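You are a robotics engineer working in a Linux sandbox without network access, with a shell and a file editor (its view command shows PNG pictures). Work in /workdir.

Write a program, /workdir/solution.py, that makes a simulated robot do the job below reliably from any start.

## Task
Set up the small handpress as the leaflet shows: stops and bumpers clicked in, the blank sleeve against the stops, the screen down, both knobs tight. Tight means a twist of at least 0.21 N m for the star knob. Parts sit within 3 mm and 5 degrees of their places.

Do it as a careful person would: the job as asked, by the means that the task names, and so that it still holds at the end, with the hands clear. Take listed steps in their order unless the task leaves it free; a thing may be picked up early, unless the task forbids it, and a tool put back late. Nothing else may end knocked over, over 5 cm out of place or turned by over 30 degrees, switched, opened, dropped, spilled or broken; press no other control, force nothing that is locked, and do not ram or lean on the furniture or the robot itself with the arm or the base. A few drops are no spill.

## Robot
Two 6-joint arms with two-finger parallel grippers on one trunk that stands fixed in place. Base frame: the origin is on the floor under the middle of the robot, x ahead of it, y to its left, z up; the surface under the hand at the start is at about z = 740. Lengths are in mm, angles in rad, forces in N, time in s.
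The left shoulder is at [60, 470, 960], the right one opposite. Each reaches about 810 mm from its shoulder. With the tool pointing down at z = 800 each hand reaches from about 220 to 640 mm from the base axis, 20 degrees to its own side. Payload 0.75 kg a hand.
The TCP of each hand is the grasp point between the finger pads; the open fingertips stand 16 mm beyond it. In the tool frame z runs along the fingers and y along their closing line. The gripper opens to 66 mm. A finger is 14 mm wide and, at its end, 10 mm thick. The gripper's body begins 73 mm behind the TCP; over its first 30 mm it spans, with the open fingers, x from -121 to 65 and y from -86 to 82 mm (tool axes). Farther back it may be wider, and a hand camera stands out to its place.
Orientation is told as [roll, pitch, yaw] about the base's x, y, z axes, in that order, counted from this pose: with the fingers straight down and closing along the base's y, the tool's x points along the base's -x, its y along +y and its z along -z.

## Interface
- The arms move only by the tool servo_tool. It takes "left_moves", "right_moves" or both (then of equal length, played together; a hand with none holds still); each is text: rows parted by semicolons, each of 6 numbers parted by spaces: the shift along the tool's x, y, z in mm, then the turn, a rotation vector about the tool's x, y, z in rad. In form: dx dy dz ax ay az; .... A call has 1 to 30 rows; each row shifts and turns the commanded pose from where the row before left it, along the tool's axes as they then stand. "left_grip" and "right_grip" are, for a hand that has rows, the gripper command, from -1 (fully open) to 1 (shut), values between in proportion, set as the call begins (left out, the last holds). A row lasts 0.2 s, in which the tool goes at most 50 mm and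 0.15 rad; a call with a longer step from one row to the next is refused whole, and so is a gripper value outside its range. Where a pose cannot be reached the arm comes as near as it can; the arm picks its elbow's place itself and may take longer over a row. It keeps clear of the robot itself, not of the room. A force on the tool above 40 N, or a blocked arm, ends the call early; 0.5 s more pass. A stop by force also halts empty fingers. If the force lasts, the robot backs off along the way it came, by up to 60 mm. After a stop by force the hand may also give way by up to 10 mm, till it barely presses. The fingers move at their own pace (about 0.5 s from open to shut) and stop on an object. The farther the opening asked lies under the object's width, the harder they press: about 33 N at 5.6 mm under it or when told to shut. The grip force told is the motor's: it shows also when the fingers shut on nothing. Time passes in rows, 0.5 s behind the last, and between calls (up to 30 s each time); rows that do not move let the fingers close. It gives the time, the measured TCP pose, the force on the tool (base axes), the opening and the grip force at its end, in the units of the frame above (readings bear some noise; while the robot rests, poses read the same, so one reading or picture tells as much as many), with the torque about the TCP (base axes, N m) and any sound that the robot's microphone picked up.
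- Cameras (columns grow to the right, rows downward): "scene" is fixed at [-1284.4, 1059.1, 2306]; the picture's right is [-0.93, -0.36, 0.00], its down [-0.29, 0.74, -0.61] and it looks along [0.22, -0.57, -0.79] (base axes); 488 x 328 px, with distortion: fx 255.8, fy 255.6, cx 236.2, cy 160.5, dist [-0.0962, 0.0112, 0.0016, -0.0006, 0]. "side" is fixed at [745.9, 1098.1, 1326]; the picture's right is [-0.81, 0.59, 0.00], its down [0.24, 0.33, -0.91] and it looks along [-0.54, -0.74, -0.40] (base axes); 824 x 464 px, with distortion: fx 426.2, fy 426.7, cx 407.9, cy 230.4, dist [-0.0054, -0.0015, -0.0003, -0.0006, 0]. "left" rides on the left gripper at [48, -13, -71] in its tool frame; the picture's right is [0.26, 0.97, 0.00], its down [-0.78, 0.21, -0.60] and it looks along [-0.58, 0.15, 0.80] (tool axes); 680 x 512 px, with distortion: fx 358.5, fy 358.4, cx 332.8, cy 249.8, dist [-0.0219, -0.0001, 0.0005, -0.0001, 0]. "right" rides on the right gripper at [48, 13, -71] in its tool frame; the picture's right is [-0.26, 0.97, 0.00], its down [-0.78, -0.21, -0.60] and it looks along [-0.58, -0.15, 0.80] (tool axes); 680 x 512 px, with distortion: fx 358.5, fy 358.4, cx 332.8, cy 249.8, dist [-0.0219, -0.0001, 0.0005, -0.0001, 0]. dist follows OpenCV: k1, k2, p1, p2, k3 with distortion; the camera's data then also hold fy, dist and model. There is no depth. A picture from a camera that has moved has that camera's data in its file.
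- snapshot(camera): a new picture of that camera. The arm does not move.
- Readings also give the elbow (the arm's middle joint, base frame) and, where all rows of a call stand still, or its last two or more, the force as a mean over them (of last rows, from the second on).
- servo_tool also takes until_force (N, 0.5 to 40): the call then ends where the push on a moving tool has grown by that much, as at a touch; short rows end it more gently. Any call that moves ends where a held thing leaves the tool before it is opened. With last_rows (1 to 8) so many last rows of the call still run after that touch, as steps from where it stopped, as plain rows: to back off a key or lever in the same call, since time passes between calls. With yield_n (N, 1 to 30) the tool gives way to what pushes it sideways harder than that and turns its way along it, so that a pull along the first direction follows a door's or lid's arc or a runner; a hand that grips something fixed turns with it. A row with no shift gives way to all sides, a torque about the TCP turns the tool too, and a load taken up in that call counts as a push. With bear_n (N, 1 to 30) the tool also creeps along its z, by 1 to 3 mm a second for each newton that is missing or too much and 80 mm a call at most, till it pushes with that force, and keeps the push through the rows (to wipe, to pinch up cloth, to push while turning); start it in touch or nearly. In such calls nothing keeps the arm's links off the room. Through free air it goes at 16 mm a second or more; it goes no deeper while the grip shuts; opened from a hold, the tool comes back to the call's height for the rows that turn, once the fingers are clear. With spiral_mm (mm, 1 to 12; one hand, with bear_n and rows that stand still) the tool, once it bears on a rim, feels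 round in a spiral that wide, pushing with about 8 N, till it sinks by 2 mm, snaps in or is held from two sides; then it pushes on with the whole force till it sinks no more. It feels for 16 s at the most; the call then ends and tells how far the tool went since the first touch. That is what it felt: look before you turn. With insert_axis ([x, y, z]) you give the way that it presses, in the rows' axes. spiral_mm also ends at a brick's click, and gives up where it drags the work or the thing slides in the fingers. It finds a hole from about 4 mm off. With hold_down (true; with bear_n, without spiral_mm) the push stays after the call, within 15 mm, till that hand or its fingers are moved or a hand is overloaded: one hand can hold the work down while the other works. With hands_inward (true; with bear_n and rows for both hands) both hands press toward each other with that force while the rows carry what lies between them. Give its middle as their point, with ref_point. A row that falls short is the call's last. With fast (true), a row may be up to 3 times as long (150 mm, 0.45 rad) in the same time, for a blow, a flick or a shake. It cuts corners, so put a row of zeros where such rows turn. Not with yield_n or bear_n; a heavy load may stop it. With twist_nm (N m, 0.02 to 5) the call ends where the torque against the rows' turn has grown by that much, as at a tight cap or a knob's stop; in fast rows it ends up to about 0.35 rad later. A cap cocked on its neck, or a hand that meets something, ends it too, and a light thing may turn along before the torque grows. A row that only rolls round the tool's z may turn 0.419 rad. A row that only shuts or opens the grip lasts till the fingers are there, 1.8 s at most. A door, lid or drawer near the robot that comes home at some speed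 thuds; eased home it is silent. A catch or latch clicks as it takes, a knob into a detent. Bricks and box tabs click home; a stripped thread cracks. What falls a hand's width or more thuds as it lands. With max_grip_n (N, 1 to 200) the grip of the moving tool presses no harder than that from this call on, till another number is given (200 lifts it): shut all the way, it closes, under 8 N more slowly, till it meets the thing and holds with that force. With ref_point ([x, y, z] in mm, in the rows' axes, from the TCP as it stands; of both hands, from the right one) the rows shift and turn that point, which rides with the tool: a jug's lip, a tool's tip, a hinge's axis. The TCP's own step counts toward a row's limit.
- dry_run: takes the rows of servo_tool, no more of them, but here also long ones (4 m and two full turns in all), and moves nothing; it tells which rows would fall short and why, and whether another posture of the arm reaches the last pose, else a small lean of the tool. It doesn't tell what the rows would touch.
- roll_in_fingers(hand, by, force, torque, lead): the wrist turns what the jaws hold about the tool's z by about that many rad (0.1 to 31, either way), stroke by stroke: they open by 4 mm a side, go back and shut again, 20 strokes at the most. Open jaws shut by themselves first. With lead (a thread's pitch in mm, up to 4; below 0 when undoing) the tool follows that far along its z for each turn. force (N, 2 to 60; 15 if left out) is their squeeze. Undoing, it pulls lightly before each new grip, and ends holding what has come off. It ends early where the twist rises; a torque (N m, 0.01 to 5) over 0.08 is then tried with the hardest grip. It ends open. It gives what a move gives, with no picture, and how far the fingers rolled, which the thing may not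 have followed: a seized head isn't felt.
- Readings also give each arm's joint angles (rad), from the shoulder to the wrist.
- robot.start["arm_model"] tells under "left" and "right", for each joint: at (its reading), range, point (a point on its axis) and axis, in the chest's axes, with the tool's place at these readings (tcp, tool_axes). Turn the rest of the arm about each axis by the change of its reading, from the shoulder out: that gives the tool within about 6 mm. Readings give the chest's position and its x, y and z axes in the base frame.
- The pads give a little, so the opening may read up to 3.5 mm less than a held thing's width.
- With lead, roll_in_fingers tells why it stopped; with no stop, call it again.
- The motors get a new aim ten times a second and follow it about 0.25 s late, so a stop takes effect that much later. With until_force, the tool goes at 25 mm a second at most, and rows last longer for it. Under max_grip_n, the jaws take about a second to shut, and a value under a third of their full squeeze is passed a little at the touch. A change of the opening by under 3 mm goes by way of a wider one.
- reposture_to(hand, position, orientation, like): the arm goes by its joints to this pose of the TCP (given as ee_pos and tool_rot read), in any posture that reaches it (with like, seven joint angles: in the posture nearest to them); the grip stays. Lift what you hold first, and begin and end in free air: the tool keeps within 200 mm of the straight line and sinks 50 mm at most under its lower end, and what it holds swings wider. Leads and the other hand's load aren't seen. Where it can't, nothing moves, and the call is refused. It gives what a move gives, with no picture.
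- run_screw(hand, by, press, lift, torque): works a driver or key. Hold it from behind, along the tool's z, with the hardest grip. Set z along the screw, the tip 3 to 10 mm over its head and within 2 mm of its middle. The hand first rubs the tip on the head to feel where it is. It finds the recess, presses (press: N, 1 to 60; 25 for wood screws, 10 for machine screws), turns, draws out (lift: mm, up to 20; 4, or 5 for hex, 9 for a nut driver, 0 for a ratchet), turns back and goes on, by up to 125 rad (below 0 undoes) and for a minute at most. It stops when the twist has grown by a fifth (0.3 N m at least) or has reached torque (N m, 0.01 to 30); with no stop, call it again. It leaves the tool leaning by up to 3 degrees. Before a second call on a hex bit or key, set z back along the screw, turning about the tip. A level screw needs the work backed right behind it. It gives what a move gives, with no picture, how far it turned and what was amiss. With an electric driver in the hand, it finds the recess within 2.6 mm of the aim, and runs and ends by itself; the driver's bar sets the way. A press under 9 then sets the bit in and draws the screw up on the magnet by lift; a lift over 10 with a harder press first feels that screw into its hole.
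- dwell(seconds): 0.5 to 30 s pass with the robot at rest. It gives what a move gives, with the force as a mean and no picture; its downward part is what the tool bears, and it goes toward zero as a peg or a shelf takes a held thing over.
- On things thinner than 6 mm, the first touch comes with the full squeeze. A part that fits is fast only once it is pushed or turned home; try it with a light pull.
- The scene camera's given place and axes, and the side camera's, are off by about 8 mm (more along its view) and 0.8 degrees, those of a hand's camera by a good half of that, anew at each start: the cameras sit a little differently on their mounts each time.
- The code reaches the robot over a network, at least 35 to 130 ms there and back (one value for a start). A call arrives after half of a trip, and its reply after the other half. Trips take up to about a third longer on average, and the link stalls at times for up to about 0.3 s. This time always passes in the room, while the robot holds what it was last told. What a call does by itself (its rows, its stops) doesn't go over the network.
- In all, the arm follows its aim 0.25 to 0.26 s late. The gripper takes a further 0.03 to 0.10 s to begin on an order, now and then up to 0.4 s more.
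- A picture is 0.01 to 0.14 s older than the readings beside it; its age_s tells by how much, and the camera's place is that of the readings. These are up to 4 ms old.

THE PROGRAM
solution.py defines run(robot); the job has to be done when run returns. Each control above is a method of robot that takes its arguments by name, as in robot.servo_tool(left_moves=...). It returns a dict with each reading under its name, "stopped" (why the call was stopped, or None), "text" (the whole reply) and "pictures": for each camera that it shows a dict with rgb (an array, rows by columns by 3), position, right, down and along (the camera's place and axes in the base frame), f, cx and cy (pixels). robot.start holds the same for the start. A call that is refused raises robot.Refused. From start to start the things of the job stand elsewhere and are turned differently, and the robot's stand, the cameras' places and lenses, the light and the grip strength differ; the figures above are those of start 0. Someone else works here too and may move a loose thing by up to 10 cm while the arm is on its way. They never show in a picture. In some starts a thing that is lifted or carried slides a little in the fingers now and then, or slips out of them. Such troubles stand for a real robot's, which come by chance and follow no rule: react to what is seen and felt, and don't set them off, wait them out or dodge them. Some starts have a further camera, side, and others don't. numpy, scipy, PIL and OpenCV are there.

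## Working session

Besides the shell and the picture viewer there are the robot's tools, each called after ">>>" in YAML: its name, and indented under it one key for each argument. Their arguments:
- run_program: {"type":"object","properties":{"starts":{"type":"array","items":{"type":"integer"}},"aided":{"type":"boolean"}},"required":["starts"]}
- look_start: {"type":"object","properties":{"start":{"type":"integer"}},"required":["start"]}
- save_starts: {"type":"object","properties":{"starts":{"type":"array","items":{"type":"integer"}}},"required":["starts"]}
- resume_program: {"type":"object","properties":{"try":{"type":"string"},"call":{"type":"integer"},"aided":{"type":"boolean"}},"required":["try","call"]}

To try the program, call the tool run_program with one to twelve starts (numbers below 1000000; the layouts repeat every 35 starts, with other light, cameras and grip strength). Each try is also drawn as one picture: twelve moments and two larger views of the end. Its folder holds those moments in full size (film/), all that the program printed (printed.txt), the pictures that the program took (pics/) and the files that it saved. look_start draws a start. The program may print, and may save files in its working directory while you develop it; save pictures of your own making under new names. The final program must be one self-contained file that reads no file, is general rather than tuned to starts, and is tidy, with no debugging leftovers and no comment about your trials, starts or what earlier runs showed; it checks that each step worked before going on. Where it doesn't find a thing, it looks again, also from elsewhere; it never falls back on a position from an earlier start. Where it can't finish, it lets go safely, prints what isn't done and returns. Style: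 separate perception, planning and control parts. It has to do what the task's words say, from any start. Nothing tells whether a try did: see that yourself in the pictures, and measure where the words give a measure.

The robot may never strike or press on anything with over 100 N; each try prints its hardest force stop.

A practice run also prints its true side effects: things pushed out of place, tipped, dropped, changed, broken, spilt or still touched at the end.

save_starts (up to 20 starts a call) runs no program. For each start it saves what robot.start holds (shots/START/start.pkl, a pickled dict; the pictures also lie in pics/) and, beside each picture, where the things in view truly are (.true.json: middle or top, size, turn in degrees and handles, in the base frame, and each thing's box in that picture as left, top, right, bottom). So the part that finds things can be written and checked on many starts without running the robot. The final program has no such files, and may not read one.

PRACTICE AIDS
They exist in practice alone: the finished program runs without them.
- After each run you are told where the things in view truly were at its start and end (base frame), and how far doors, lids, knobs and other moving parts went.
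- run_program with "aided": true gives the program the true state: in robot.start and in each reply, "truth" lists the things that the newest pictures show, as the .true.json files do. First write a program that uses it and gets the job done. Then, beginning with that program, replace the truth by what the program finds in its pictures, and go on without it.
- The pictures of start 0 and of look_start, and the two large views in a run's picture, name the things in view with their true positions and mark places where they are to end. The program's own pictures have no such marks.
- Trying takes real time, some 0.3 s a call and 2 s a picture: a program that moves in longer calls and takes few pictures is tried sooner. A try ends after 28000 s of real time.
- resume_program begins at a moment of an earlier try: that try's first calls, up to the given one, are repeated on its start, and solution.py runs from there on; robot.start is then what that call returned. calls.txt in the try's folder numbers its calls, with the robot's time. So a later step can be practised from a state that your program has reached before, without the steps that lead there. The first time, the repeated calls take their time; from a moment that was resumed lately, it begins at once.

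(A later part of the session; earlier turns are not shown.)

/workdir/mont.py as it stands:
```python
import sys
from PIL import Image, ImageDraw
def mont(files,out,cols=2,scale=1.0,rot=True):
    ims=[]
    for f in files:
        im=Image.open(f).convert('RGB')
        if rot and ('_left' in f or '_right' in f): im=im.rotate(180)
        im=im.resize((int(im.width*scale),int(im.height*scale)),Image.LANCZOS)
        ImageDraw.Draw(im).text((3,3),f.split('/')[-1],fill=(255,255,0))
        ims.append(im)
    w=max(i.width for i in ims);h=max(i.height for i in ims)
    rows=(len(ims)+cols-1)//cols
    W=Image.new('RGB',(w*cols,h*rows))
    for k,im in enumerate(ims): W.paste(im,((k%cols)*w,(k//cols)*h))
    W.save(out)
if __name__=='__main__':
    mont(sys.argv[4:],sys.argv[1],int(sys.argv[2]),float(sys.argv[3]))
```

View /workdir/v/a.png

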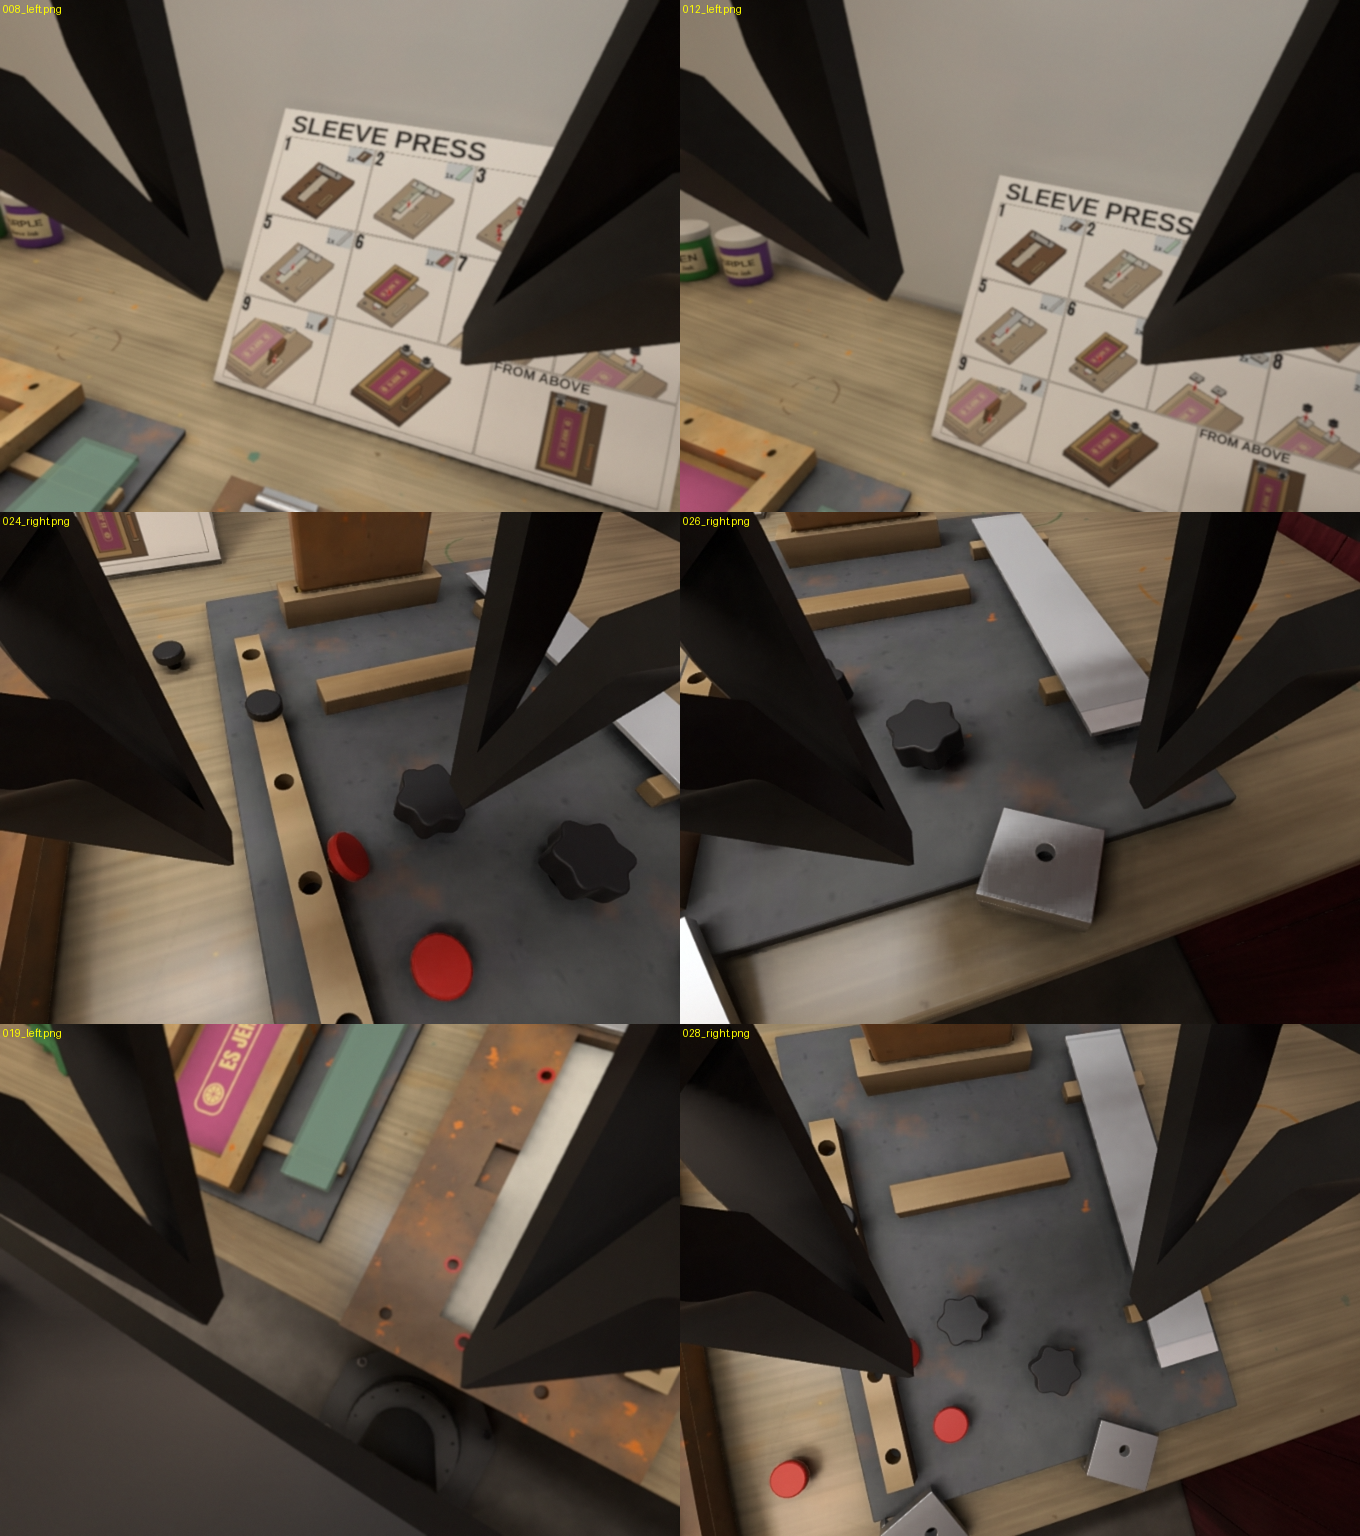

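```bash
cd /workdir; python3 - <<'E'
import pickle,numpy as np
from scipy.spatial.transform import Rotation as Rot
np.set_printoptions(precision=3,suppress=True,linewidth=150)
def X(ax,pt,a):
    T=np.eye(4);R=Rot.from_rotvec(np.array(ax)*a).as_matrix();T[:3,:3]=R;T[:3,3]=pt-R@pt;return T
for s in (0,5,18):
  st=pickle.load(open(f'shots/{s}/start.pkl','rb'))
  for h in('left','right'):
    m=st['arm_model'][h]
    T=np.eye(4);out=[]
    for i in range(7):
        ax=np.array(m['axis'][i]);pt=np.array(m['point'][i])
        out.append((T[:3,:3]@ax,T[:3,:3]@pt+T[:3,3]))
        T=T@X(ax,pt,-m['at'][i])
    T0=np.eye(4);T0[:3,:3]=np.array(m['tool_axes']).T;T0[:3,3]=m['tcp']
    if s==0:
      print(h)
      for o in out: print(o)
    print((T@T0)[:3].ravel())
print([ (s,'side' in pickle.load(open(f'shots/{s}/start.pkl','rb'))['pictures']) for s in range(35)])
for s in range(0,35,3):
    st=pickle.load(open(f'shots/{s}/start.pkl','rb'))
    R0=np.diag([-1.,1,-1])
    print(s,st['left_ee_pos'],st['right_ee_pos'],end=' ')
    for h in ('left','right'):
        p=st['pictures'][h]; R=Rot.from_euler('xyz',st[h+'_tool_rot']).as_matrix()@R0
        print(R.T@(p['position']-st[h+'_ee_pos']),R.T@p['along'],p['f'],p['cx'],p['cy'],p['dist'][0],p['rgb'].shape[:2],end=' ')
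    print(st['pictures']['scene']['position'])
E
```

```text
left
(array([ 0.,  0., -1.]), array([ 60., 470., -48.]))
(array([0., 1., 0.]), array([ 60., 470.,   0.]))
(array([0., 0., 0.]), array([ 60., 470.,   0.]))
(array([ 0.,  1., -0.]), array([119.517, 470.01 , 299.979]))
(array([-0.,  0., -1.]), array([119.566, 470.025, 499.997]))
(array([ 0.,  1., -0.]), array([119.487, 470.003, 600.036]))
(array([-0., -0., -1.]), array([119.467, 470.023, 704.851]))
[  1.      0.001  -0.001 119.45   -0.001   1.      0.    470.043   0.001   0.      1.    799.865]
right
(array([0., 0., 1.]), array([  60., -470.,  -48.]))
(array([0., 1., 0.]), array([  60., -470.,    0.]))
(array([0., 0., 0.]), array([  60., -470.,    0.]))
(array([0., 1., 0.]), array([ 119.599, -469.976,  300.026]))
(array([-0.,  0.,  1.]), array([ 119.619, -469.972,  500.024]))
(array([ 0.,  1., -0.]), array([ 119.69 , -469.974,  599.962]))
(array([0., 0., 1.]), array([ 119.669, -469.976,  704.676]))
[   1.      -0.001   -0.001  119.563    0.001    1.       0.    -469.971    0.001    0.       1.     799.688]
[  1.      0.001  -0.001 119.543  -0.001   1.      0.    470.013   0.001   0.      1.    799.713]
[   1.      -0.001   -0.001  119.46     0.001    1.       0.    -470.009    0.001    0.       1.     799.673]
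[  1.      0.001  -0.001 119.298  -0.      1.     -0.    470.011   0.001   0.      1.    799.698]
[   1.      -0.001   -0.001  119.361    0.001    1.      -0.    -470.049    0.001    0.       1.     799.673]
[(0, True), (1, True), (2, True), (3, True), (4, True), (5, True), (6, True), (7, True), (8, True), (9, True), (10, True), (11, True), (12, True), (13, True), (14, True), (15, True), (16, True), (17, True), (18, True), (19, True), (20, True), (21, True), (22, True), (23, True), (24, True), (25, True), (26, True), (27, True), (28, True), (29, True), (30, True), (31, True), (32, True), (33, True), (34, True)]
0 [345.4, 66.9, 961.0] [364.0, -203.3, 989.3] [ 48.201 -13.258 -70.066] [-0.577  0.151  0.802] 358.5 332.8 249.8 -0.0219 (512, 680) [ 48.472  12.79  -71.177] [-0.576 -0.153  0.803] 358.5 332.8 249.8 -0.0219 (512, 680) [-1284.4  1059.1  2306. ]
3 [342.2, 85.0, 994.5] [412.4, -329.8, 986.3] [ 48.195 -13.527 -69.265] [-0.576  0.152  0.803] 358.5 332.8 249.8 -0.0219 (512, 680) [ 48.819  12.745 -71.31 ] [-0.576 -0.153  0.803] 358.5 332.8 249.8 -0.0219 (512, 680) [-1471.3  1383.6  1848.3]
6 [276.9, 81.2, 1078.3] [363.0, -205.3, 1001.7] [ 47.351 -12.202 -69.922] [-0.577  0.15   0.803] 358.5 332.8 249.8 -0.0219 (512, 680) [ 47.516  12.059 -71.072] [-0.577 -0.155  0.802] 358.5 332.8 249.8 -0.0219 (512, 680) [ 696.3  640.4 1987.3]
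9 [329.3, 128.8, 1050.6] [347.0, -231.7, 1035.7] [ 47.403 -12.317 -69.855] [-0.577  0.152  0.803] 358.5 332.8 249.8 -0.0219 (512, 680) [ 47.632  12.153 -71.246] [-0.577 -0.153  0.802] 358.5 332.8 249.8 -0.0219 (512, 680) [-1824.4  1462.2  2012.2]
12 [338.5, 100.1, 1011.2] [379.6, -243.0, 1050.4] [ 47.7   -12.022 -69.549] [-0.578  0.152  0.802] 358.5 332.8 249.8 -0.0219 (512, 680) [ 47.505  12.346 -71.249] [-0.578 -0.154  0.802] 358.5 332.8 249.8 -0.0219 (512, 680) [ 828.8  852.2 2294.4]
15 [347.1, 57.2, 959.6] [350.2, -227.6, 1039.2] [ 48.515 -12.318 -69.298] [-0.577  0.152  0.803] 358.5 332.8 249.8 -0.0219 (512, 680) [ 47.57   13.387 -71.194] [-0.575 -0.154  0.803] 358.5 332.8 249.8 -0.0219 (512, 680) [ 751.  -532.8 2065.4]
18 [271.0, 100.8, 1079.5] [346.5, -233.0, 1027.8] [ 48.149 -12.109 -69.615] [-0.578  0.153  0.802] 358.5 332.8 249.8 -0.0219 (512, 680) [ 47.099  13.058 -71.127] [-0.578 -0.152  0.801] 358.5 332.8 249.8 -0.0219 (512, 680) [ 131.6 1586.7 1474. ]
21 [342.1, 85.1, 1019.4] [362.4, -207.0, 1044.4] [ 48.029 -12.306 -69.729] [-0.576  0.155  0.803] 358.5 332.8 249.8 -0.0219 (512, 680) [ 47.646  12.5   -71.196] [-0.577 -0.151  0.803] 358.5 332.8 249.8 -0.0219 (512, 680) [-1190.3  1464.2  1946.9]
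24 [338.7, 98.8, 1015.7] [469.8, -357.4, 1017.4] [ 47.457 -12.864 -69.816] [-0.578  0.153  0.802] 358.5 332.8 249.8 -0.0219 (512, 680) [ 48.683  12.143 -70.578] [-0.576 -0.154  0.803] 358.5 332.8 249.8 -0.0219 (512, 680) [-1152.3  1730.6  2056.7]
27 [331.3, 121.8, 1044.0] [396.3, -283.3, 1032.9] [ 47.51  -13.452 -69.648] [-0.578  0.154  0.801] 358.5 332.8 249.8 -0.0219 (512, 680) [ 48.628  11.958 -70.932] [-0.577 -0.151  0.803] 358.5 332.8 249.8 -0.0219 (512, 680) [ 707.6  563.4 2002.6]
30 [335.1, 109.8, 1006.0] [327.8, -130.0, 1038.9] [ 47.314 -12.85  -69.743] [-0.577  0.152  0.802] 358.5 332.8 249.8 -0.0219 (512, 680) [ 48.003  12.188 -71.222] [-0.576 -0.154  0.802] 358.5 332.8 249.8 -0.0219 (512, 680) [ 664.   928.1 1832.5]
33 [349.3, 43.0, 959.6] [403.7, -338.1, 1043.0] [ 48.162 -12.263 -69.748] [-0.578  0.153  0.802] 358.5 332.8 249.8 -0.0219 (512, 680) [ 47.387  12.862 -71.196] [-0.577 -0.153  0.802] 358.5 332.8 249.8 -0.0219 (512, 680) [-700.7 1290.1 2219.9]
```

```bash
mkdir -p /workdir/src /workdir/exp; cd /workdir; cat > exp/base0.py <<'E'
import numpy as np, pickle, time
from scipy.spatial.transform import Rotation as Rot
np.set_printoptions(precision=2,suppress=True,linewidth=170)
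R0=np.diag([-1.,1,-1])
def rotm(rpy): return Rot.from_euler('xyz',rpy).as_matrix()@R0
def Rx(a): c,s=np.cos(a),np.sin(a); return np.array([[1,0,0],[0,c,-s],[0,s,c]])
def Ry(a): c,s=np.cos(a),np.sin(a); return np.array([[c,0,s],[0,1,0],[-s,0,c]])
def Rz(a): c,s=np.cos(a),np.sin(a); return np.array([[c,-s,0],[s,c,0],[0,0,1]])
SH={'left':np.array([60,470,960.]),'right':np.array([60,-470,960.])}
SG={'left':-1,'right':1}
def q6(r,h): return np.array(r[h+'_joint angles'])[[0,1,3,4,5,6]]
def fk(h,q):
    s=SG[h]; R=Rz(s*q[0])@Ry(q[1]); p=SH[h]+R@[59.5,0,300]
    R=R@Ry(q[2]); p=p+R@[0,0,300.]; R=R@Rz(s*q[3])@Ry(q[4])@Rz(s*q[5])
    return p+R@[0,0,199.7],R
LO=np.array([-3.054,-1.815,0.035,-3.054,-1.832,-3.054]);HI=np.array([3.054,1.221,3.106,3.054,2.199,3.054])
def ik(h,p,R):
    s=SG[h]; w=p-R[:,2]*199.7-SH[h]; r=np.hypot(w[0],w[1]); d=np.linalg.norm(w); L=np.hypot(59.5,300); a=np.arctan2(59.5,300)
    c=(d*d-L*L-9e4)/(2*L*300)
    if abs(c)>1: return None
    e=np.arccos(c); q0=np.arctan2(w[1],w[0]); q1=np.arctan2(r,w[2])-np.arctan2(300*np.sin(e),L+300*np.cos(e))-a; q2=e+a
    M=(Rz(q0)@Ry(q1+q2)).T@R
    q=np.array([s*q0,q1,q2,s*np.arctan2(M[1,2],M[0,2]),np.arccos(np.clip(M[2,2],-1,1)),s*np.arctan2(M[2,1],-M[2,0])])
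    return q if (q>LO).all() and (q<HI).all() else None
def toolR(yaw,tilt,roll=0): return Rz(np.radians(yaw))@Ry(-np.radians(tilt))@R0@Rz(np.radians(roll))
class Bot:
    def __init__(s,robot):
        s.robot=robot; s.r=robot.start; s.log=[]
        s.cmd={h:s.pose(h) for h in SH}
    def pose(s,h): return np.array(s.r[h+'_ee_pos']),rotm(s.r[h+'_tool_rot'])
    def go(s,h,p,Rb=None,v=40,w=0.13,still=0,**k):
        p0,Ra=s.cmd[h]; p=np.array(p,float); Rb=Ra if Rb is None else Rb
        assert ik(h,p,Rb) is not None,(h,p)
        rv=Rot.from_matrix(Ra.T@Rb).as_rotvec()
        n=int(max(1,np.ceil(np.linalg.norm(p-p0)/v),np.ceil(np.linalg.norm(rv)/w)))
        rows=[];R=Ra
        for i in range(n):
            rows.append(' '.join('%.5f'%x for x in [*(R.T@(p-p0)/n),*(rv/n)])); R=R@Rot.from_rotvec(rv/n).as_matrix()
        rows+=['0 0 0 0 0 0']*still
        s.r=r=s.robot.servo_tool(**{h+'_moves':';'.join(rows)},**k)
        s.cmd[h]=(p,Rb)
        if r['stopped']: print('STOP',r['stopped']); s.cmd[h]=s.pose(h)
        return r
    def snap(s,h,tag=''):
        r=s.robot.snapshot(camera=h); pic=r['pictures'][h]
        s.log.append(dict(h=h,tag=tag,pic=pic,r={k:v for k,v in s.r.items() if k not in('pictures',)},snap={k:v for k,v in r.items() if k!='pictures'},cmd=s.cmd[h]))
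        return pic
    def save(s): pickle.dump(s.log,open('log.pkl','wb'))
E
cat > exp/e1.py <<'E'
def run(robot):
    b=Bot(robot); t0=time.time()
    b.go('right',[350,-350,1000],toolR(0,0))
    h='left'
    b.go(h,[450,60,880],toolR(-40,25))
    print(b.r['text'])
    for ax in range(3):
        for d in [1]*8+[-1]*12+[4,-4,4,-4,0,0]:
            p=b.cmd[h][0].copy(); p[ax]+=d
            r=b.go(h,p); pm,Rm=b.pose(h); qc=ik(h,*b.cmd[h])
            print(ax,d,'err',pm-p,'dq',(q6(r,h)-qc)*1000,'F',r[h+'_wrist_force'],r[h+'_ft_torque'],r['t'])
    print('real',time.time()-t0)
    for sec in (0.5,2,5):
        r=robot.dwell(seconds=sec); print(r[h+'_ee_pos'],r[h+'_wrist_force'])
    print(r['text']); print(list(r))
    # leaflet close-ups
    b.go(h,[500,80,1000],toolR(-25,30))
    for p,R in (([660,80,960],toolR(-20,50)),([680,70,960],toolR(-25,60)),([650,0,950],toolR(-32,60)),([660,50,900],toolR(-25,55))):
        if ik(h,np.array(p),R) is None: print('no',p); continue
        b.go(h,p,R); b.snap(h)
    b.go(h,[400,200,1000],toolR(-20,20))
    h='right'
    b.go(h,[500,-120,1000],toolR(25,30))
    for p,R in (([660,-80,960],toolR(20,50)),([680,-70,960],toolR(25,60)),([650,0,950],toolR(32,60)),([660,-50,900],toolR(25,55))):
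        if ik(h,np.array(p),R) is None: print('no',p); continue
        b.go(h,p,R); b.snap(h)
    b.go(h,[400,-120,950],toolR(50,45)); b.snap(h);b.snap('side')if 0 else robot.snapshot(camera='side')
    print(list(robot.snapshot(camera=h)))
    print('real',time.time()-t0)
    b.save()
E
cat exp/base0.py exp/e1.py > solution.py
```

```text
(no output)
```

>>> run_program:
  starts: [1]

```text
start 1: the program ran to its end; ended at 90 s after 106 calls; force stops 0; side effects: none; picture: runs/005_start1/film.png
truly, at the start (base frame, mm): press bed middle [472.0, -50.0, 761.0], turned -90.0 degrees; glass platen middle [461.0, 158.0, 762.0], turned -94.0 degrees; blank sleeve middle [475.0, -467.0, 759.0], turned -1.0 degrees; sleeve screen middle [468.0, 363.0, 768.0], turned 86.0 degrees; clamp jaw middle [540.0, -375.0, 752.0], turned 178.0 degrees; clamp jaw middle [506.0, -544.0, 744.0], turned -5.0 degrees; small squeegee middle [601.0, -357.0, 787.0], turned -91.0 degrees; register stop middle [360.0, -308.0, 754.0], turned -96.0 degrees; register stop middle [437.0, -306.0, 754.0], turned -152.0 degrees; register stop middle [412.0, -207.0, 746.0], turned 36.0 degrees; screen bumper middle [497.0, -265.0, 761.0], turned -91.0 degrees; screen bumper middle [520.0, -224.0, 747.0], turned 47.0 degrees; star knob middle [415.0, -339.0, 759.0], turned 147.0 degrees; star knob middle [391.0, -392.0, 759.0], turned -91.0 degrees; screen board middle [467.0, 255.0, 749.0], turned -94.0 degrees; screen hinge middle [614.0, -25.0, 775.0], turned to -0.0 degrees (shut 0.0, open 65.0)
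truly, at the end (base frame, mm): press bed middle [472.0, -50.0, 761.0], turned -90.0 degrees; glass platen middle [461.0, 158.0, 762.0], turned -94.0 degrees; blank sleeve middle [475.0, -467.0, 759.0], turned -1.0 degrees; sleeve screen middle [468.0, 363.0, 768.0], turned 86.0 degrees; clamp jaw middle [540.0, -375.0, 752.0], turned 178.0 degrees; clamp jaw middle [506.0, -544.0, 744.0], turned -5.0 degrees; small squeegee middle [601.0, -357.0, 787.0], turned -91.0 degrees; screen bumper middle [497.0, -265.0, 761.0], turned -91.0 degrees; screen bumper middle [520.0, -224.0, 747.0], turned 47.0 degrees; star knob middle [415.0, -339.0, 759.0], turned 147.0 degrees; star knob middle [391.0, -392.0, 759.0], turned -91.0 degrees; screen board middle [467.0, 255.0, 749.0], turned -94.0 degrees; screen hinge middle [614.0, -25.0, 775.0], turned to -0.0 degrees (shut 0.0, open 65.0); fittings board middle [476.0, -370.0, 754.0], turned -91.0 degrees; leaflet middle [797.0, -33.0, 873.0], turned -87.0 degrees
truly, parts that move: screen hinge turns from 0 (shut) to 65 (open) degrees: -0 at the start, -0 to -0 on the way, -0 at the end
55.1
2 -1 err [ 0.7 -0.7  5.8] dq [-0.72 -8.2  -5.44 -0.81  9.32 -2.89] F [-0.8, -0.4, 0.4] [0.11, 0.1, 0.01] 55.9
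2 -1 err [ 0.8 -0.9  6.5] dq [-0.72 -7.62 -6.58 -0.53  9.87 -3.26] F [-0.2, 0.7, 0.6] [0.08, 0.12, 0.02] 56.6
2 -1 err [ 0.8 -0.8  7.3] dq [-0.72 -9.05 -7.72 -0.26 12.43 -3.62] F [-0.7, 1.1, 1.3] [0.07, 0.13, 0.01] 57.4
2 -1 err [ 1.  -0.9  6.8] dq [-0.72 -8.49 -8.84  0.02 13.98 -3.98] F [-1.5, 0.5, 1.7] [0.1, 0.09, 0.03] 58.2
2 4 err [ 0.9 -0.8  2.7] dq [-0.72 -2.78 -4.28 -1.08  3.75 -2.53] F [-0.7, 0.3, -0.3] [-0.11, -0.1, -0.03] 58.9
2 -4 err [ 0.4 -0.7  6. ] dq [-0.72 -7.49 -6.84  0.02 11.98 -3.98] F [1.2, -1.1, 1.4] [0.04, 0.1, 0.02] 59.7
2 4 err [ 0.1 -0.3  1.7] dq [-0.72 -1.78 -2.28 -1.08  3.75 -2.53] F [-0.4, 1.5, -0.2] [-0.1, -0.06, -0.03] 60.4
2 -4 err [ 0.1 -0.3  5.7] dq [-0.72 -7.49 -6.84  0.02 13.98 -3.98] F [-0.7, 1.0, 1.1] [0.08, 0.11, 0.04] 61.2
2 0 err [ 0.1 -0.3  5.6] dq [ 1.28 -7.49 -6.84  0.02 13.98 -3.98] F [-1.9, 1.2, 1.0] [0.1, 0.08, 0.04] 61.9
2 0 err [ 0.1 -0.4  5.5] dq [ 1.28 -7.49 -6.84  0.02 13.98 -3.98] F [-1.7, 0.5, 1.4] [0.07, 0.12, -0.01] 62.7
real 65.93499040603638
[446.2, 55.7, 881.4] [-0.5, 1.1, 1.4]
[446.2, 55.7, 881.1] [-1.0, 1.1, 1.0]
[446.2, 55.7, 880.4] [-1.2, 1.9, 0.6]
t: 71.8
left_ee_pos: [446.2, 55.7, 880.4]
left_tool_rot: [0.002, -0.438, -0.702]
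left_wrist_force: [-1.2, 1.9, 0.6]
left_mean force: [-0.87, 1.08, 0.9]
left_ft_torque: [0.05, 0.06, 0.0]
left_gripper_width: 65.9
left_finger_force: 0.2
left_joint angles: [0.843, 0.555, 0.0, 1.435, -0.094, 0.721, 0.197]
left_elbow: [201.1, 315.3, 1180.8]
right_ee_pos: [351.7, -351.6, 1000.6]
right_tool_rot: [0.002, 0.0, -0.002]
right_wrist_force: [1.0, -0.1, -0.4]
right_mean force: [0.38, 0.08, -0.08]
right_ft_torque: [-0.01, -0.03, -0.03]
right_gripper_width: 65.8
right_finger_force: 0.0
right_joint angles: [0.386, -0.124, 0.0, 1.913, 0.002, 1.353, 0.386]
right_elbow: [79.5, -463.0, 1264.6]
chest position: [-0.1, -0.0, 959.8]
chest axes: [[1.0, 0.0, 0.0], [0.0, 1.0, 0.0], [0.0, 0.0, 1.0]]
['stopped', 'text', 't', 'left_ee_pos', 'left_tool_rot', 'left_wrist_force', 'left_mean force', 'left_ft_torque', 'left_gripper_width', 'left_finger_force', 'left_joint angles', 'left_elbow', 'right_ee_pos', 'right_tool_rot', 'right_wrist_force', 'right_mean force', 'right_ft_torque', 'right_gripper_width', 'right_finger_force', 'right_joint angles', 'right_elbow', 'chest position', 'chest axes', 'pictures']
['stopped', 'text', 'taken', 'pictures']
real 105.95752716064453
```

```bash
cd /workdir; sed -n 17,90p runs/005_start1/printed.txt | cut -c1-130; ls runs/005_start1 runs/005_start1/pics | tr '\n' ' '
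```

```text
right_elbow: [80.3, -459.8, 1263.2]
left joints allow a turn about the tool's z of: [3.142, -2.793]
chest position: [-0.1, -0.0, 959.8]
chest axes: [[1.0, 0.0, 0.0], [0.0, 1.0, 0.0], [0.0, 0.0, 1.0]]
0 1 err [-0.6 -2.7  6.8] dq [ 5.52 -8.01 -7.11 -3.51  8.88  3.87] F [0.2, 1.0, 2.2] [0.07, 0.0, 0.01] 4.2
0 1 err [-1.8 -2.7  6.5] dq [  7.05 -10.15  -3.34  -4.63   7.37   6.18] F [-0.2, -0.2, 1.0] [0.02, 0.04, 0.0] 4.9
0 1 err [-1.9 -1.6  4.6] dq [ 5.57 -8.29  0.45 -4.74  5.84  5.48] F [-2.5, 2.1, 0.6] [0.01, -0.07, -0.02] 5.7
0 1 err [-2.1 -0.9  3.6] dq [ 5.08 -9.45  4.25 -3.84  4.31  3.77] F [-3.0, 3.0, 0.3] [-0.02, -0.06, -0.05] 6.4
0 1 err [-2.1 -0.6  2.8] dq [ 4.59 -7.61  4.07 -2.94  2.77  3.05] F [-4.2, 3.9, 0.8] [-0.07, -0.09, -0.05] 7.2
0 1 err [-3.  -0.7  2.8] dq [ 6.1  -9.78  7.9  -4.03  1.22  5.32] F [-3.6, 3.3, -0.2] [-0.06, -0.1, -0.02] 8.0
0 1 err [-1.7 -0.7  2.8] dq [ 2.6  -6.96  1.76 -3.12  4.65  1.58] F [-5.0, 3.3, -0.2] [-0.08, -0.11, -0.02] 8.7
0 1 err [-2.5 -0.6  2.9] dq [ 4.1  -7.14  3.63 -3.2   3.08  0.83] F [-3.6, 2.8, 0.0] [-0.05, -0.05, -0.04] 9.5
0 -1 err [-0.8  0.   2.7] dq [ 0.6  -4.96 -0.24 -2.12  4.65 -1.42] F [-2.3, 1.1, 0.8] [0.04, 0.04, 0.01] 10.2
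0 -1 err [ 0.3 -0.1  2.7] dq [-0.9  -2.78 -4.1  -1.03  6.22 -3.68] F [-1.9, 2.0, 0.2] [0.0, 0.0, 0.0] 11.0
0 -1 err [ 1.2 -0.1  2.6] dq [-2.41 -0.61 -7.93  0.06  7.77 -3.95] F [0.3, 0.0, 0.4] [0.02, 0.07, 0.04] 11.8
0 -1 err [2.2 0.  2.4] dq [ -3.92   1.55 -11.75   1.16   9.31  -6.23] F [-0.3, -0.5, 0.9] [-0.03, 0.02, -0.01] 12.5
0 -1 err [2.  0.4 0.7] dq [ -3.43   3.71 -10.55   2.26  10.84  -5.52] F [1.3, -0.8, 0.7] [0.06, 0.07, 0.02] 13.3
0 -1 err [ 1.6  1.3 -1.4] dq [-2.95  5.85 -7.34  2.37  9.37 -5.82] F [2.3, -2.0, 0.2] [0.08, 0.12, -0.01] 14.1
0 -1 err [ 2.1  0.8 -1.5] dq [ -2.48   7.99 -11.11   1.49  10.88  -5.13] F [2.6, -1.3, 0.0] [0.05, 0.08, 0.02] 14.8
0 -1 err [ 2.1  0.8 -2.1] dq [ -4.01  10.12 -10.86   2.61  10.38  -5.45] F [2.5, -3.3, 0.0] [0.05, 0.12, 0.04] 15.6
0 -1 err [ 2.2  1.1 -3.4] dq [ -4.54  12.24 -11.6    1.73   9.87  -5.78] F [3.0, -3.2, -1.0] [0.08, 0.1, 0.03] 16.3
0 -1 err [ 3.1  1.1 -3.4] dq [ -6.08  14.36 -15.32   2.87  11.35  -8.12] F [3.2, -2.6, -0.5] [0.06, 0.12, 0.01] 17.1
0 -1 err [ 2.   0.9 -5.4] dq [ -3.62  16.46 -12.03   2.    10.82  -5.47] F [4.3, -3.7, -1.5] [0.04, 0.08, -0.02] 17.8
0 -1 err [ 1.3  2.  -7.8] dq [-3.16 16.56 -8.72  2.15  9.27 -4.82] F [4.3, -4.5, 0.1] [0.06, 0.13, 0.04] 18.6
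0 4 err [-2.5  1.5 -7. ] dq [ 2.99  8.12  4.14 -2.39  5.38  3.55] F [-1.2, 1.3, -2.0] [-0.07, -0.08, -0.02] 19.4
0 -4 err [ 0.4  0.9 -7.6] dq [-0.16 16.56 -6.72  0.15  7.27 -0.82] F [2.9, -4.5, -0.1] [0.07, 0.08, 0.03] 20.1
0 4 err [-4.1  0.5 -7.5] dq [ 5.99  8.12  8.14 -6.39  1.38  6.55] F [0.1, 0.2, -1.3] [-0.04, -0.1, -0.02] 20.9
0 -4 err [-0.3  0.6 -7.6] dq [-0.16 16.56 -6.72 -1.85  7.27 -2.82] F [4.0, -3.3, 0.0] [0.04, 0.04, 0.03] 21.6
0 0 err [-0.4  0.6 -7.5] dq [-0.16 16.56 -6.72 -1.85  7.27 -2.82] F [3.2, -3.9, -1.5] [0.04, 0.05, 0.02] 22.4
0 0 err [-0.4  0.7 -7.5] dq [-0.16 16.56 -4.72 -1.85  7.27 -2.82] F [2.2, -3.6, -1.9] [0.02, 0.02, 0.02] 23.1
1 1 err [-0.6 -0.1 -7.6] dq [ 1.24 16.88 -8.78 -2.56  9.13 -1.12] F [4.5, -3.6, -1.7] [0.03, 0.02, 0.01] 23.9
1 1 err [-1.1 -0.8 -8.3] dq [ 2.64 19.19 -9.83 -3.28 10.98  0.6 ] F [3.6, -4.1, -2.3] [0.11, 0.05, 0.02] 24.6
1 1 err [ -2.5  -0.2 -10.1] dq [ 4.05 20.49 -4.87 -4.    7.82  2.33] F [4.3, -4.7, -1.4] [0.12, 0.06, 0.03] 25.4
1 1 err [ -2.5  -1.1 -10. ] dq [ 5.46 22.78 -8.88 -4.73  9.65  4.07] F [4.5, -5.8, -1.6] [0.14, 0.09, -0.04] 26.2
1 1 err [-1.6 -1.3 -9.3] dq [  4.88  21.07 -10.88  -5.47  11.47   3.82] F [4.1, -5.8, -1.4] [0.06, 0.04, 0.02] 26.9
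1 1 err [-1.4 -0.9 -8.8] dq [ 5.3  21.34 -9.87 -4.21 11.28  2.58] F [4.5, -5.3, -0.8] [0.09, -0.01, 0.01] 27.7
1 1 err [-1.8  0.5 -9.2] dq [ 2.73 18.61 -4.84 -2.96 10.08  1.36] F [3.8, -4.8, -2.0] [0.15, 0.11, -0.01] 28.5
1 1 err [-2.2  0.  -9.4] dq [ 4.16 18.88 -3.79 -3.72  9.87  3.15] F [4.2, -4.9, -0.9] [0.12, 0.05, -0.02] 29.2
1 -1 err [-2.5  1.1 -9.2] dq [ 2.73 15.61  0.16 -2.96  6.08  1.36] F [3.0, -3.2, -1.6] [0.09, 0.04, -0.05] 30.0
1 -1 err [-2.5  2.1 -9. ] dq [ 1.3  13.34  4.13 -2.21  4.28 -0.42] F [0.3, 0.1, -1.3] [0.0, -0.1, -0.02] 30.7
1 -1 err [-2.4  2.9 -8.7] dq [-0.12 11.07  8.12 -1.47  2.47 -2.18] F [-0.5, 0.5, -1.7] [-0.09, -0.06, -0.02] 31.5
1 -1 err [-1.2  2.9 -6.9] dq [-1.54  8.78  5.12 -0.73  4.65 -3.93] F [-1.0, 0.7, -2.0] [-0.08, -0.12, -0.02] 32.4
1 -1 err [ 0.   2.4 -4. ] dq [-2.95  6.49  0.13 -0.    5.82 -5.67] F [-2.1, 1.9, -1.1] [-0.09, -0.12, -0.02] 33.2
1 -1 err [ 1.   2.6 -2.6] dq [-4.36  4.19  1.17  0.72  5.98 -7.4 ] F [-2.3, 3.1, -1.4] [-0.04, -0.06, 0.0] 33.9
1 -1 err [ 0.3  3.  -2.4] dq [-3.76  1.88  5.22  1.44  4.13 -6.12] F [-0.9, 1.8, -0.6] [-0.09, -0.09, 0.0] 34.7
1 -1 err [ 1.4  2.9 -0.6] dq [-5.16 -0.44  2.28  2.15  4.27 -5.82] F [-2.8, 2.8, -0.9] [-0.13, -0.03, 0.0] 35.4
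1 -1 err [ 0.5  2.8 -0.2] dq [-4.56 -2.76  4.37  2.85  3.41 -6.52] F [-3.3, 3.2, -0.3] [-0.12, -0.02, -0.02] 36.2
1 -1 err [1.  3.5 0.3] dq [-5.95 -5.09  6.47  3.55  1.53 -8.2 ] F [-2.9, 1.7, -0.9] [-0.1, -0.05, 0.04] 37.0
1 -1 err [0.6 2.9 1.1] dq [-4.34 -7.43  8.59  2.24 -0.35 -5.87] F [-3.8, 3.7, -0.3] [-0.12, -0.08, 0.02] 37.7
1 -1 err [0.  2.4 2.7] dq [-3.72 -9.78  7.72  0.92  1.75 -5.53] F [-4.1, 3.7, -0.1] [-0.09, -0.06, 0.02] 38.5
1 4 err [ 0.  -1.6  2.7] dq [ 1.84 -0.44 -8.72 -1.85  9.27 -0.82] F [-0.3, 0.2, 0.6] [0.0, 0.03, 0.01] 39.2
1 -4 err [0.6 1.9 2.8] dq [-3.72 -8.78  4.72  0.92  3.75 -4.53] F [-3.7, 3.9, 0.2] [-0.1, -0.03, 0.03] 40.0
1 4 err [-0.4 -1.1  0.7] dq [ 3.84  2.56 -6.72 -1.85  9.27  2.18] F [1.6, -2.7, 0.9] [0.11, 0.09, 0.02] 40.8
1 -4 err [-1.1  1.7  1. ] dq [-0.72 -6.78  7.72 -1.08  1.75 -0.53] F [-2.4, 3.3, -0.7] [-0.13, -0.07, 0.01] 41.5
1 0 err [-1.1  1.4  1.1] dq [-0.72 -6.78  7.72 -1.08  1.75 -0.53] F [-2.8, 3.9, -0.2] [-0.12, -0.06, 0.0] 42.3
1 0 err [-1.1  1.4  1.2] dq [-0.72 -6.78  5.72 -1.08  1.75 -0.53] F [-2.0, 3.2, -0.2] [-0.13, -0.05, 0.02] 43.0
2 1 err [-1.3  1.6  0.2] dq [-0.72 -5.37  6.89 -1.35  4.18 -0.18] F [-2.3, 2.4, 0.1] [-0.15, -0.05, 0.02] 43.8
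2 1 err [-0.8  1.   0.9] dq [-0.72 -3.97  3.07 -1.61  5.61  0.18] F [-2.0, 2.8, -0.4] [-0.09, -0.05, 0.03] 44.5
2 1 err [-0.8  0.9 -0.1] dq [-0.72 -2.57  4.26 -1.88  3.04  0.54] F [-0.3, 0.2, -0.3] [-0.06, -0.01, 0.01] 45.3
2 1 err [-0.9  1.  -1.1] dq [-0.72 -1.19  5.47 -2.14  0.46  0.89] F [-0.9, 0.9, 0.2] [-0.09, -0.08, 0.0] 46.1
2 1 err [-1.1  1.3 -1.8] dq [-0.72  0.19  4.69 -2.41  2.87  1.24] F [-2.4, 3.1, 0.1] [-0.08, -0.08, 0.02] 46.8
2 1 err [-1.1  1.2 -2.7] dq [-0.72  1.56  4.92 -2.67  0.28  1.59] F [-0.3, 2.0, -1.1] [-0.07, -0.05, -0.03] 47.6
2 1 err [-1.1  1.7 -3.9] dq [-0.72  2.93  6.16 -2.93  0.69  1.94] F [-1.3, 2.2, -2.0] [-0.09, -0.1, -0.04] 48.3
2 1 err [-1.2  1.8 -4.8] dq [ 1.28  4.28  7.41 -3.18  0.09  2.29] F [-1.0, 1.8, -1.4] [-0.09, -0.13, 0.0] 49.1
2 -1 err [-1.   1.6 -3.4] dq [ 1.28  2.93  4.16 -2.93  2.69  1.94] F [-1.6, 2.1, -1.0] [-0.09, -0.07, 0.0] 49.9
2 -1 err [-1.1  1.3 -2. ] dq [ 1.28  1.56  2.92 -2.67  5.28 -0.41] F [-1.8, 2.8, -0.8] [-0.02, 0.02, 0.03] 50.6
2 -1 err [-1.   1.2 -0.9] dq [-0.72  0.19 -0.31 -2.41  7.87 -0.76] F [-2.4, 2.4, -0.6] [0.0, -0.03, 0.03] 51.4
2 -1 err [-0.8  0.8  0.4] dq [-0.72 -1.19 -1.53 -2.14  8.46 -1.11] F [-0.5, 1.2, 0.0] [0.06, 0.07, -0.02] 52.1
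2 -1 err [-0.3  0.5  1.3] dq [-0.72 -2.57 -2.74 -1.88 10.04 -1.46] F [-1.2, 1.7, -0.1] [0.06, 0.06, 0.03] 52.9
2 -1 err [0.2 0.3 2.8] dq [ 1.28 -3.97 -3.93 -1.61  8.61 -1.82] F [0.3, -0.4, 1.3] [0.1, 0.09, 0.04] 53.6
2 -1 err [0.4 0.  3.8] dq [ 1.28 -5.37 -5.11 -1.35  8.18 -2.18] F [1.5, -1.6, 0.9] [0.1, 0.13, 0.0] 54.4
2 -1 err [ 0.5 -0.1  4.8] dq [ 1.28 -6.78 -6.28 -1.08  8.75 -2.53] F [-0.4, 0.0, 0.7] [0.06, 0.1, 0.03] 55.1
2 -1 err [ 0.7 -0.7  5.8] dq [-0.72 -8.2  -5.44 -0.81  9.32 -2.89] F [-0.8, -0.4, 0.4] [0.11, 0.1, 0.01] 55.9
2 -1 err [ 0.8 -0.9  6.5] dq [-0.72 -7.62 -6.58 -0.53  9.87 -3.26] F [-0.2, 0.7, 0.6] [0.08, 0.12, 0.02] 56.6
runs/005_start1: calls.txt film film.png log.pkl pics printed.txt solution.py  runs/005_start1/pics: 000_left.json 000_left.png 000_right.json 000_right.png 000_scene.json 000_scene.png 000_side.json 000_side.png 099_left.json 099_left.png 101_left.json 101_left.png 104_left.json 104_left.png 106_left.json 106_left.png 111_right.json 111_right.png 113_right.json 113_right.png 115_right.json 115_right.png 117_right.json 117_right.png 120_right.json 120_right.png 121_side.json 121_side.png 122_right.json 122_right.png 
```

```bash
cd /workdir; p=runs/005_start1/pics; python3 mont.py v/a.png 2 1 $p/101_left.png $p/106_left.png $p/113_right.png $p/117_right.png  $p/120_right.png $p/121_side.png
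```

```text
(no output)
```

View /workdir/v/a.png

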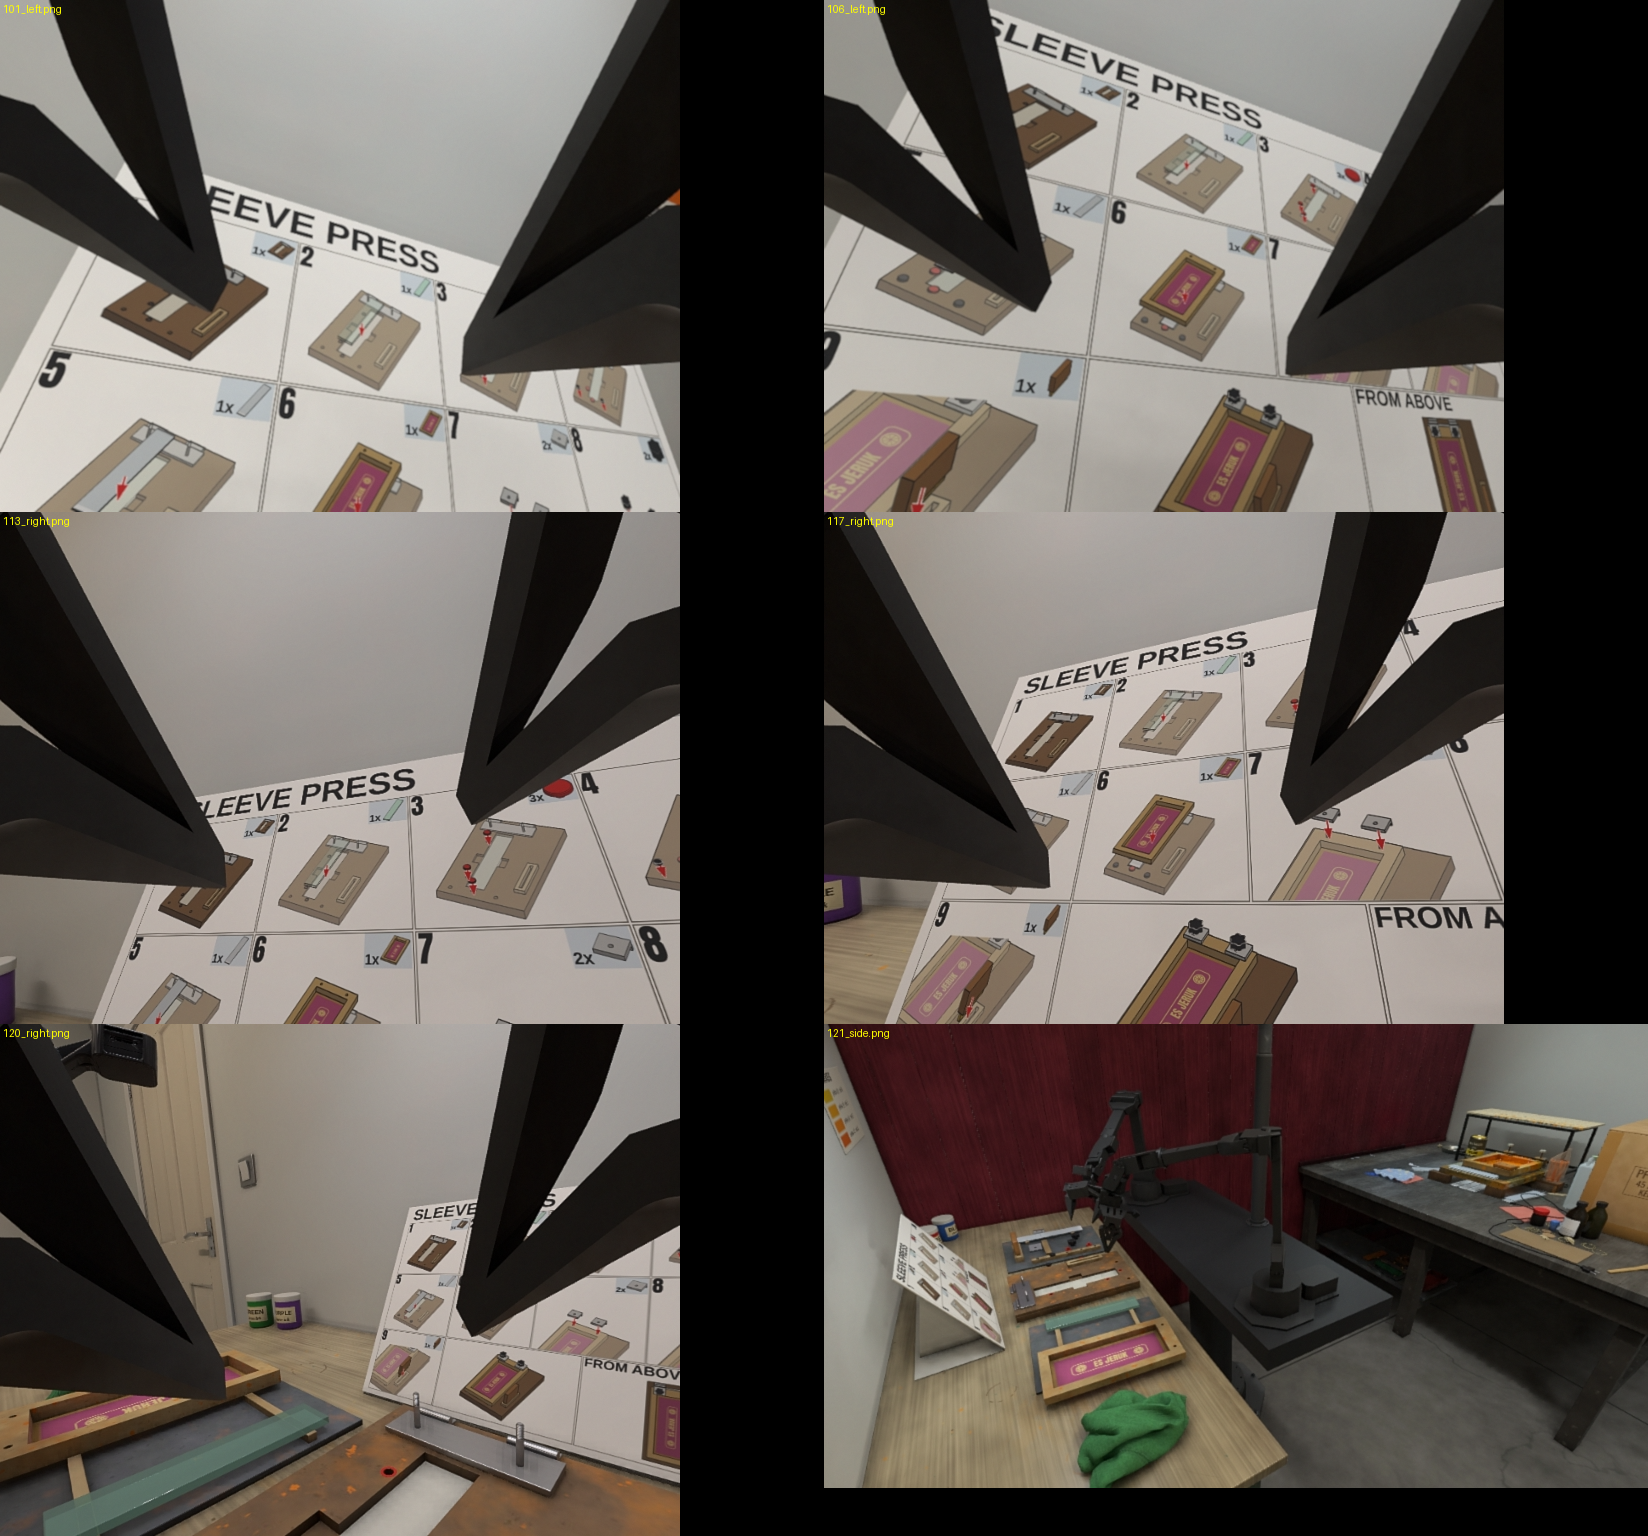

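```bash
cd /workdir; cat > exp/e2.py <<'E'
def run(robot):
    b=Bot(robot); t0=time.time(); print('wall',t0)
    tr={t['name']:t for t in robot.start['truth']}
    bed=np.array(tr['press bed']['centre']); rng=np.random.default_rng(int(bed[0]+bed[1]+500))
    print(robot.dry_run(left_moves='0 0 10 0 0 0; -400 0 0 0 0 0')['text'])
    park={'left':([330,420,1000],toolR(0,0)),'right':([330,-420,1000],toolR(0,0))}
    b.go('right',*park['right'])
    for h,sg in (('left',1),('right',-1)):
        b.go(h,[520,sg*330,1000],toolR(0,45))
        for g in (-1,-0.3,0.3,1):
            b.go(h,b.cmd[h][0],still=3,**{h+'_grip':g}); b.snap(h,'finger')
        n=0;P=[]
        while len(P)<16:
            if len(P)<12: tgt=bed+[rng.uniform(-120,150),rng.uniform(-70,70),0]
            else: tgt=bed+[rng.uniform(-100,100),sg*rng.uniform(250,400),0]
            p=np.array([0,0,rng.uniform(840,960)])
            az=np.degrees(np.arctan2(tgt[1]-sg*470,tgt[0]-60))
            R=toolR(az+rng.uniform(-45,45),rng.uniform(-10,45),rng.choice([0,0,rng.uniform(-60,60)]))
            d=R@[-0.35,sg*0.1,0.93]; c=R@[48,-13*sg,-71]
            p=tgt-d*((p[2]+c[2]-tgt[2])/-d[2])-c
            if ik(h,p,R) is None or p[0]>600 or p[0]<280 or (p+R@[65,0,-73])[2]<850: continue
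            q=ik(h,p,R)
            if q[2]<0.45 or abs(q[3])>1.4 or q[4]<0.3: continue
            P.append((p,R))
        for p,R in P:
            b.go(h,p,R,still=1,**{h+'_grip':-1}); b.snap(h,'view')
        b.go(h,*park[h])
    print('wall',time.time(),time.time()-t0)
    b.save()
E
cat exp/base0.py exp/e2.py > solution.py
```

```text
(no output)
```

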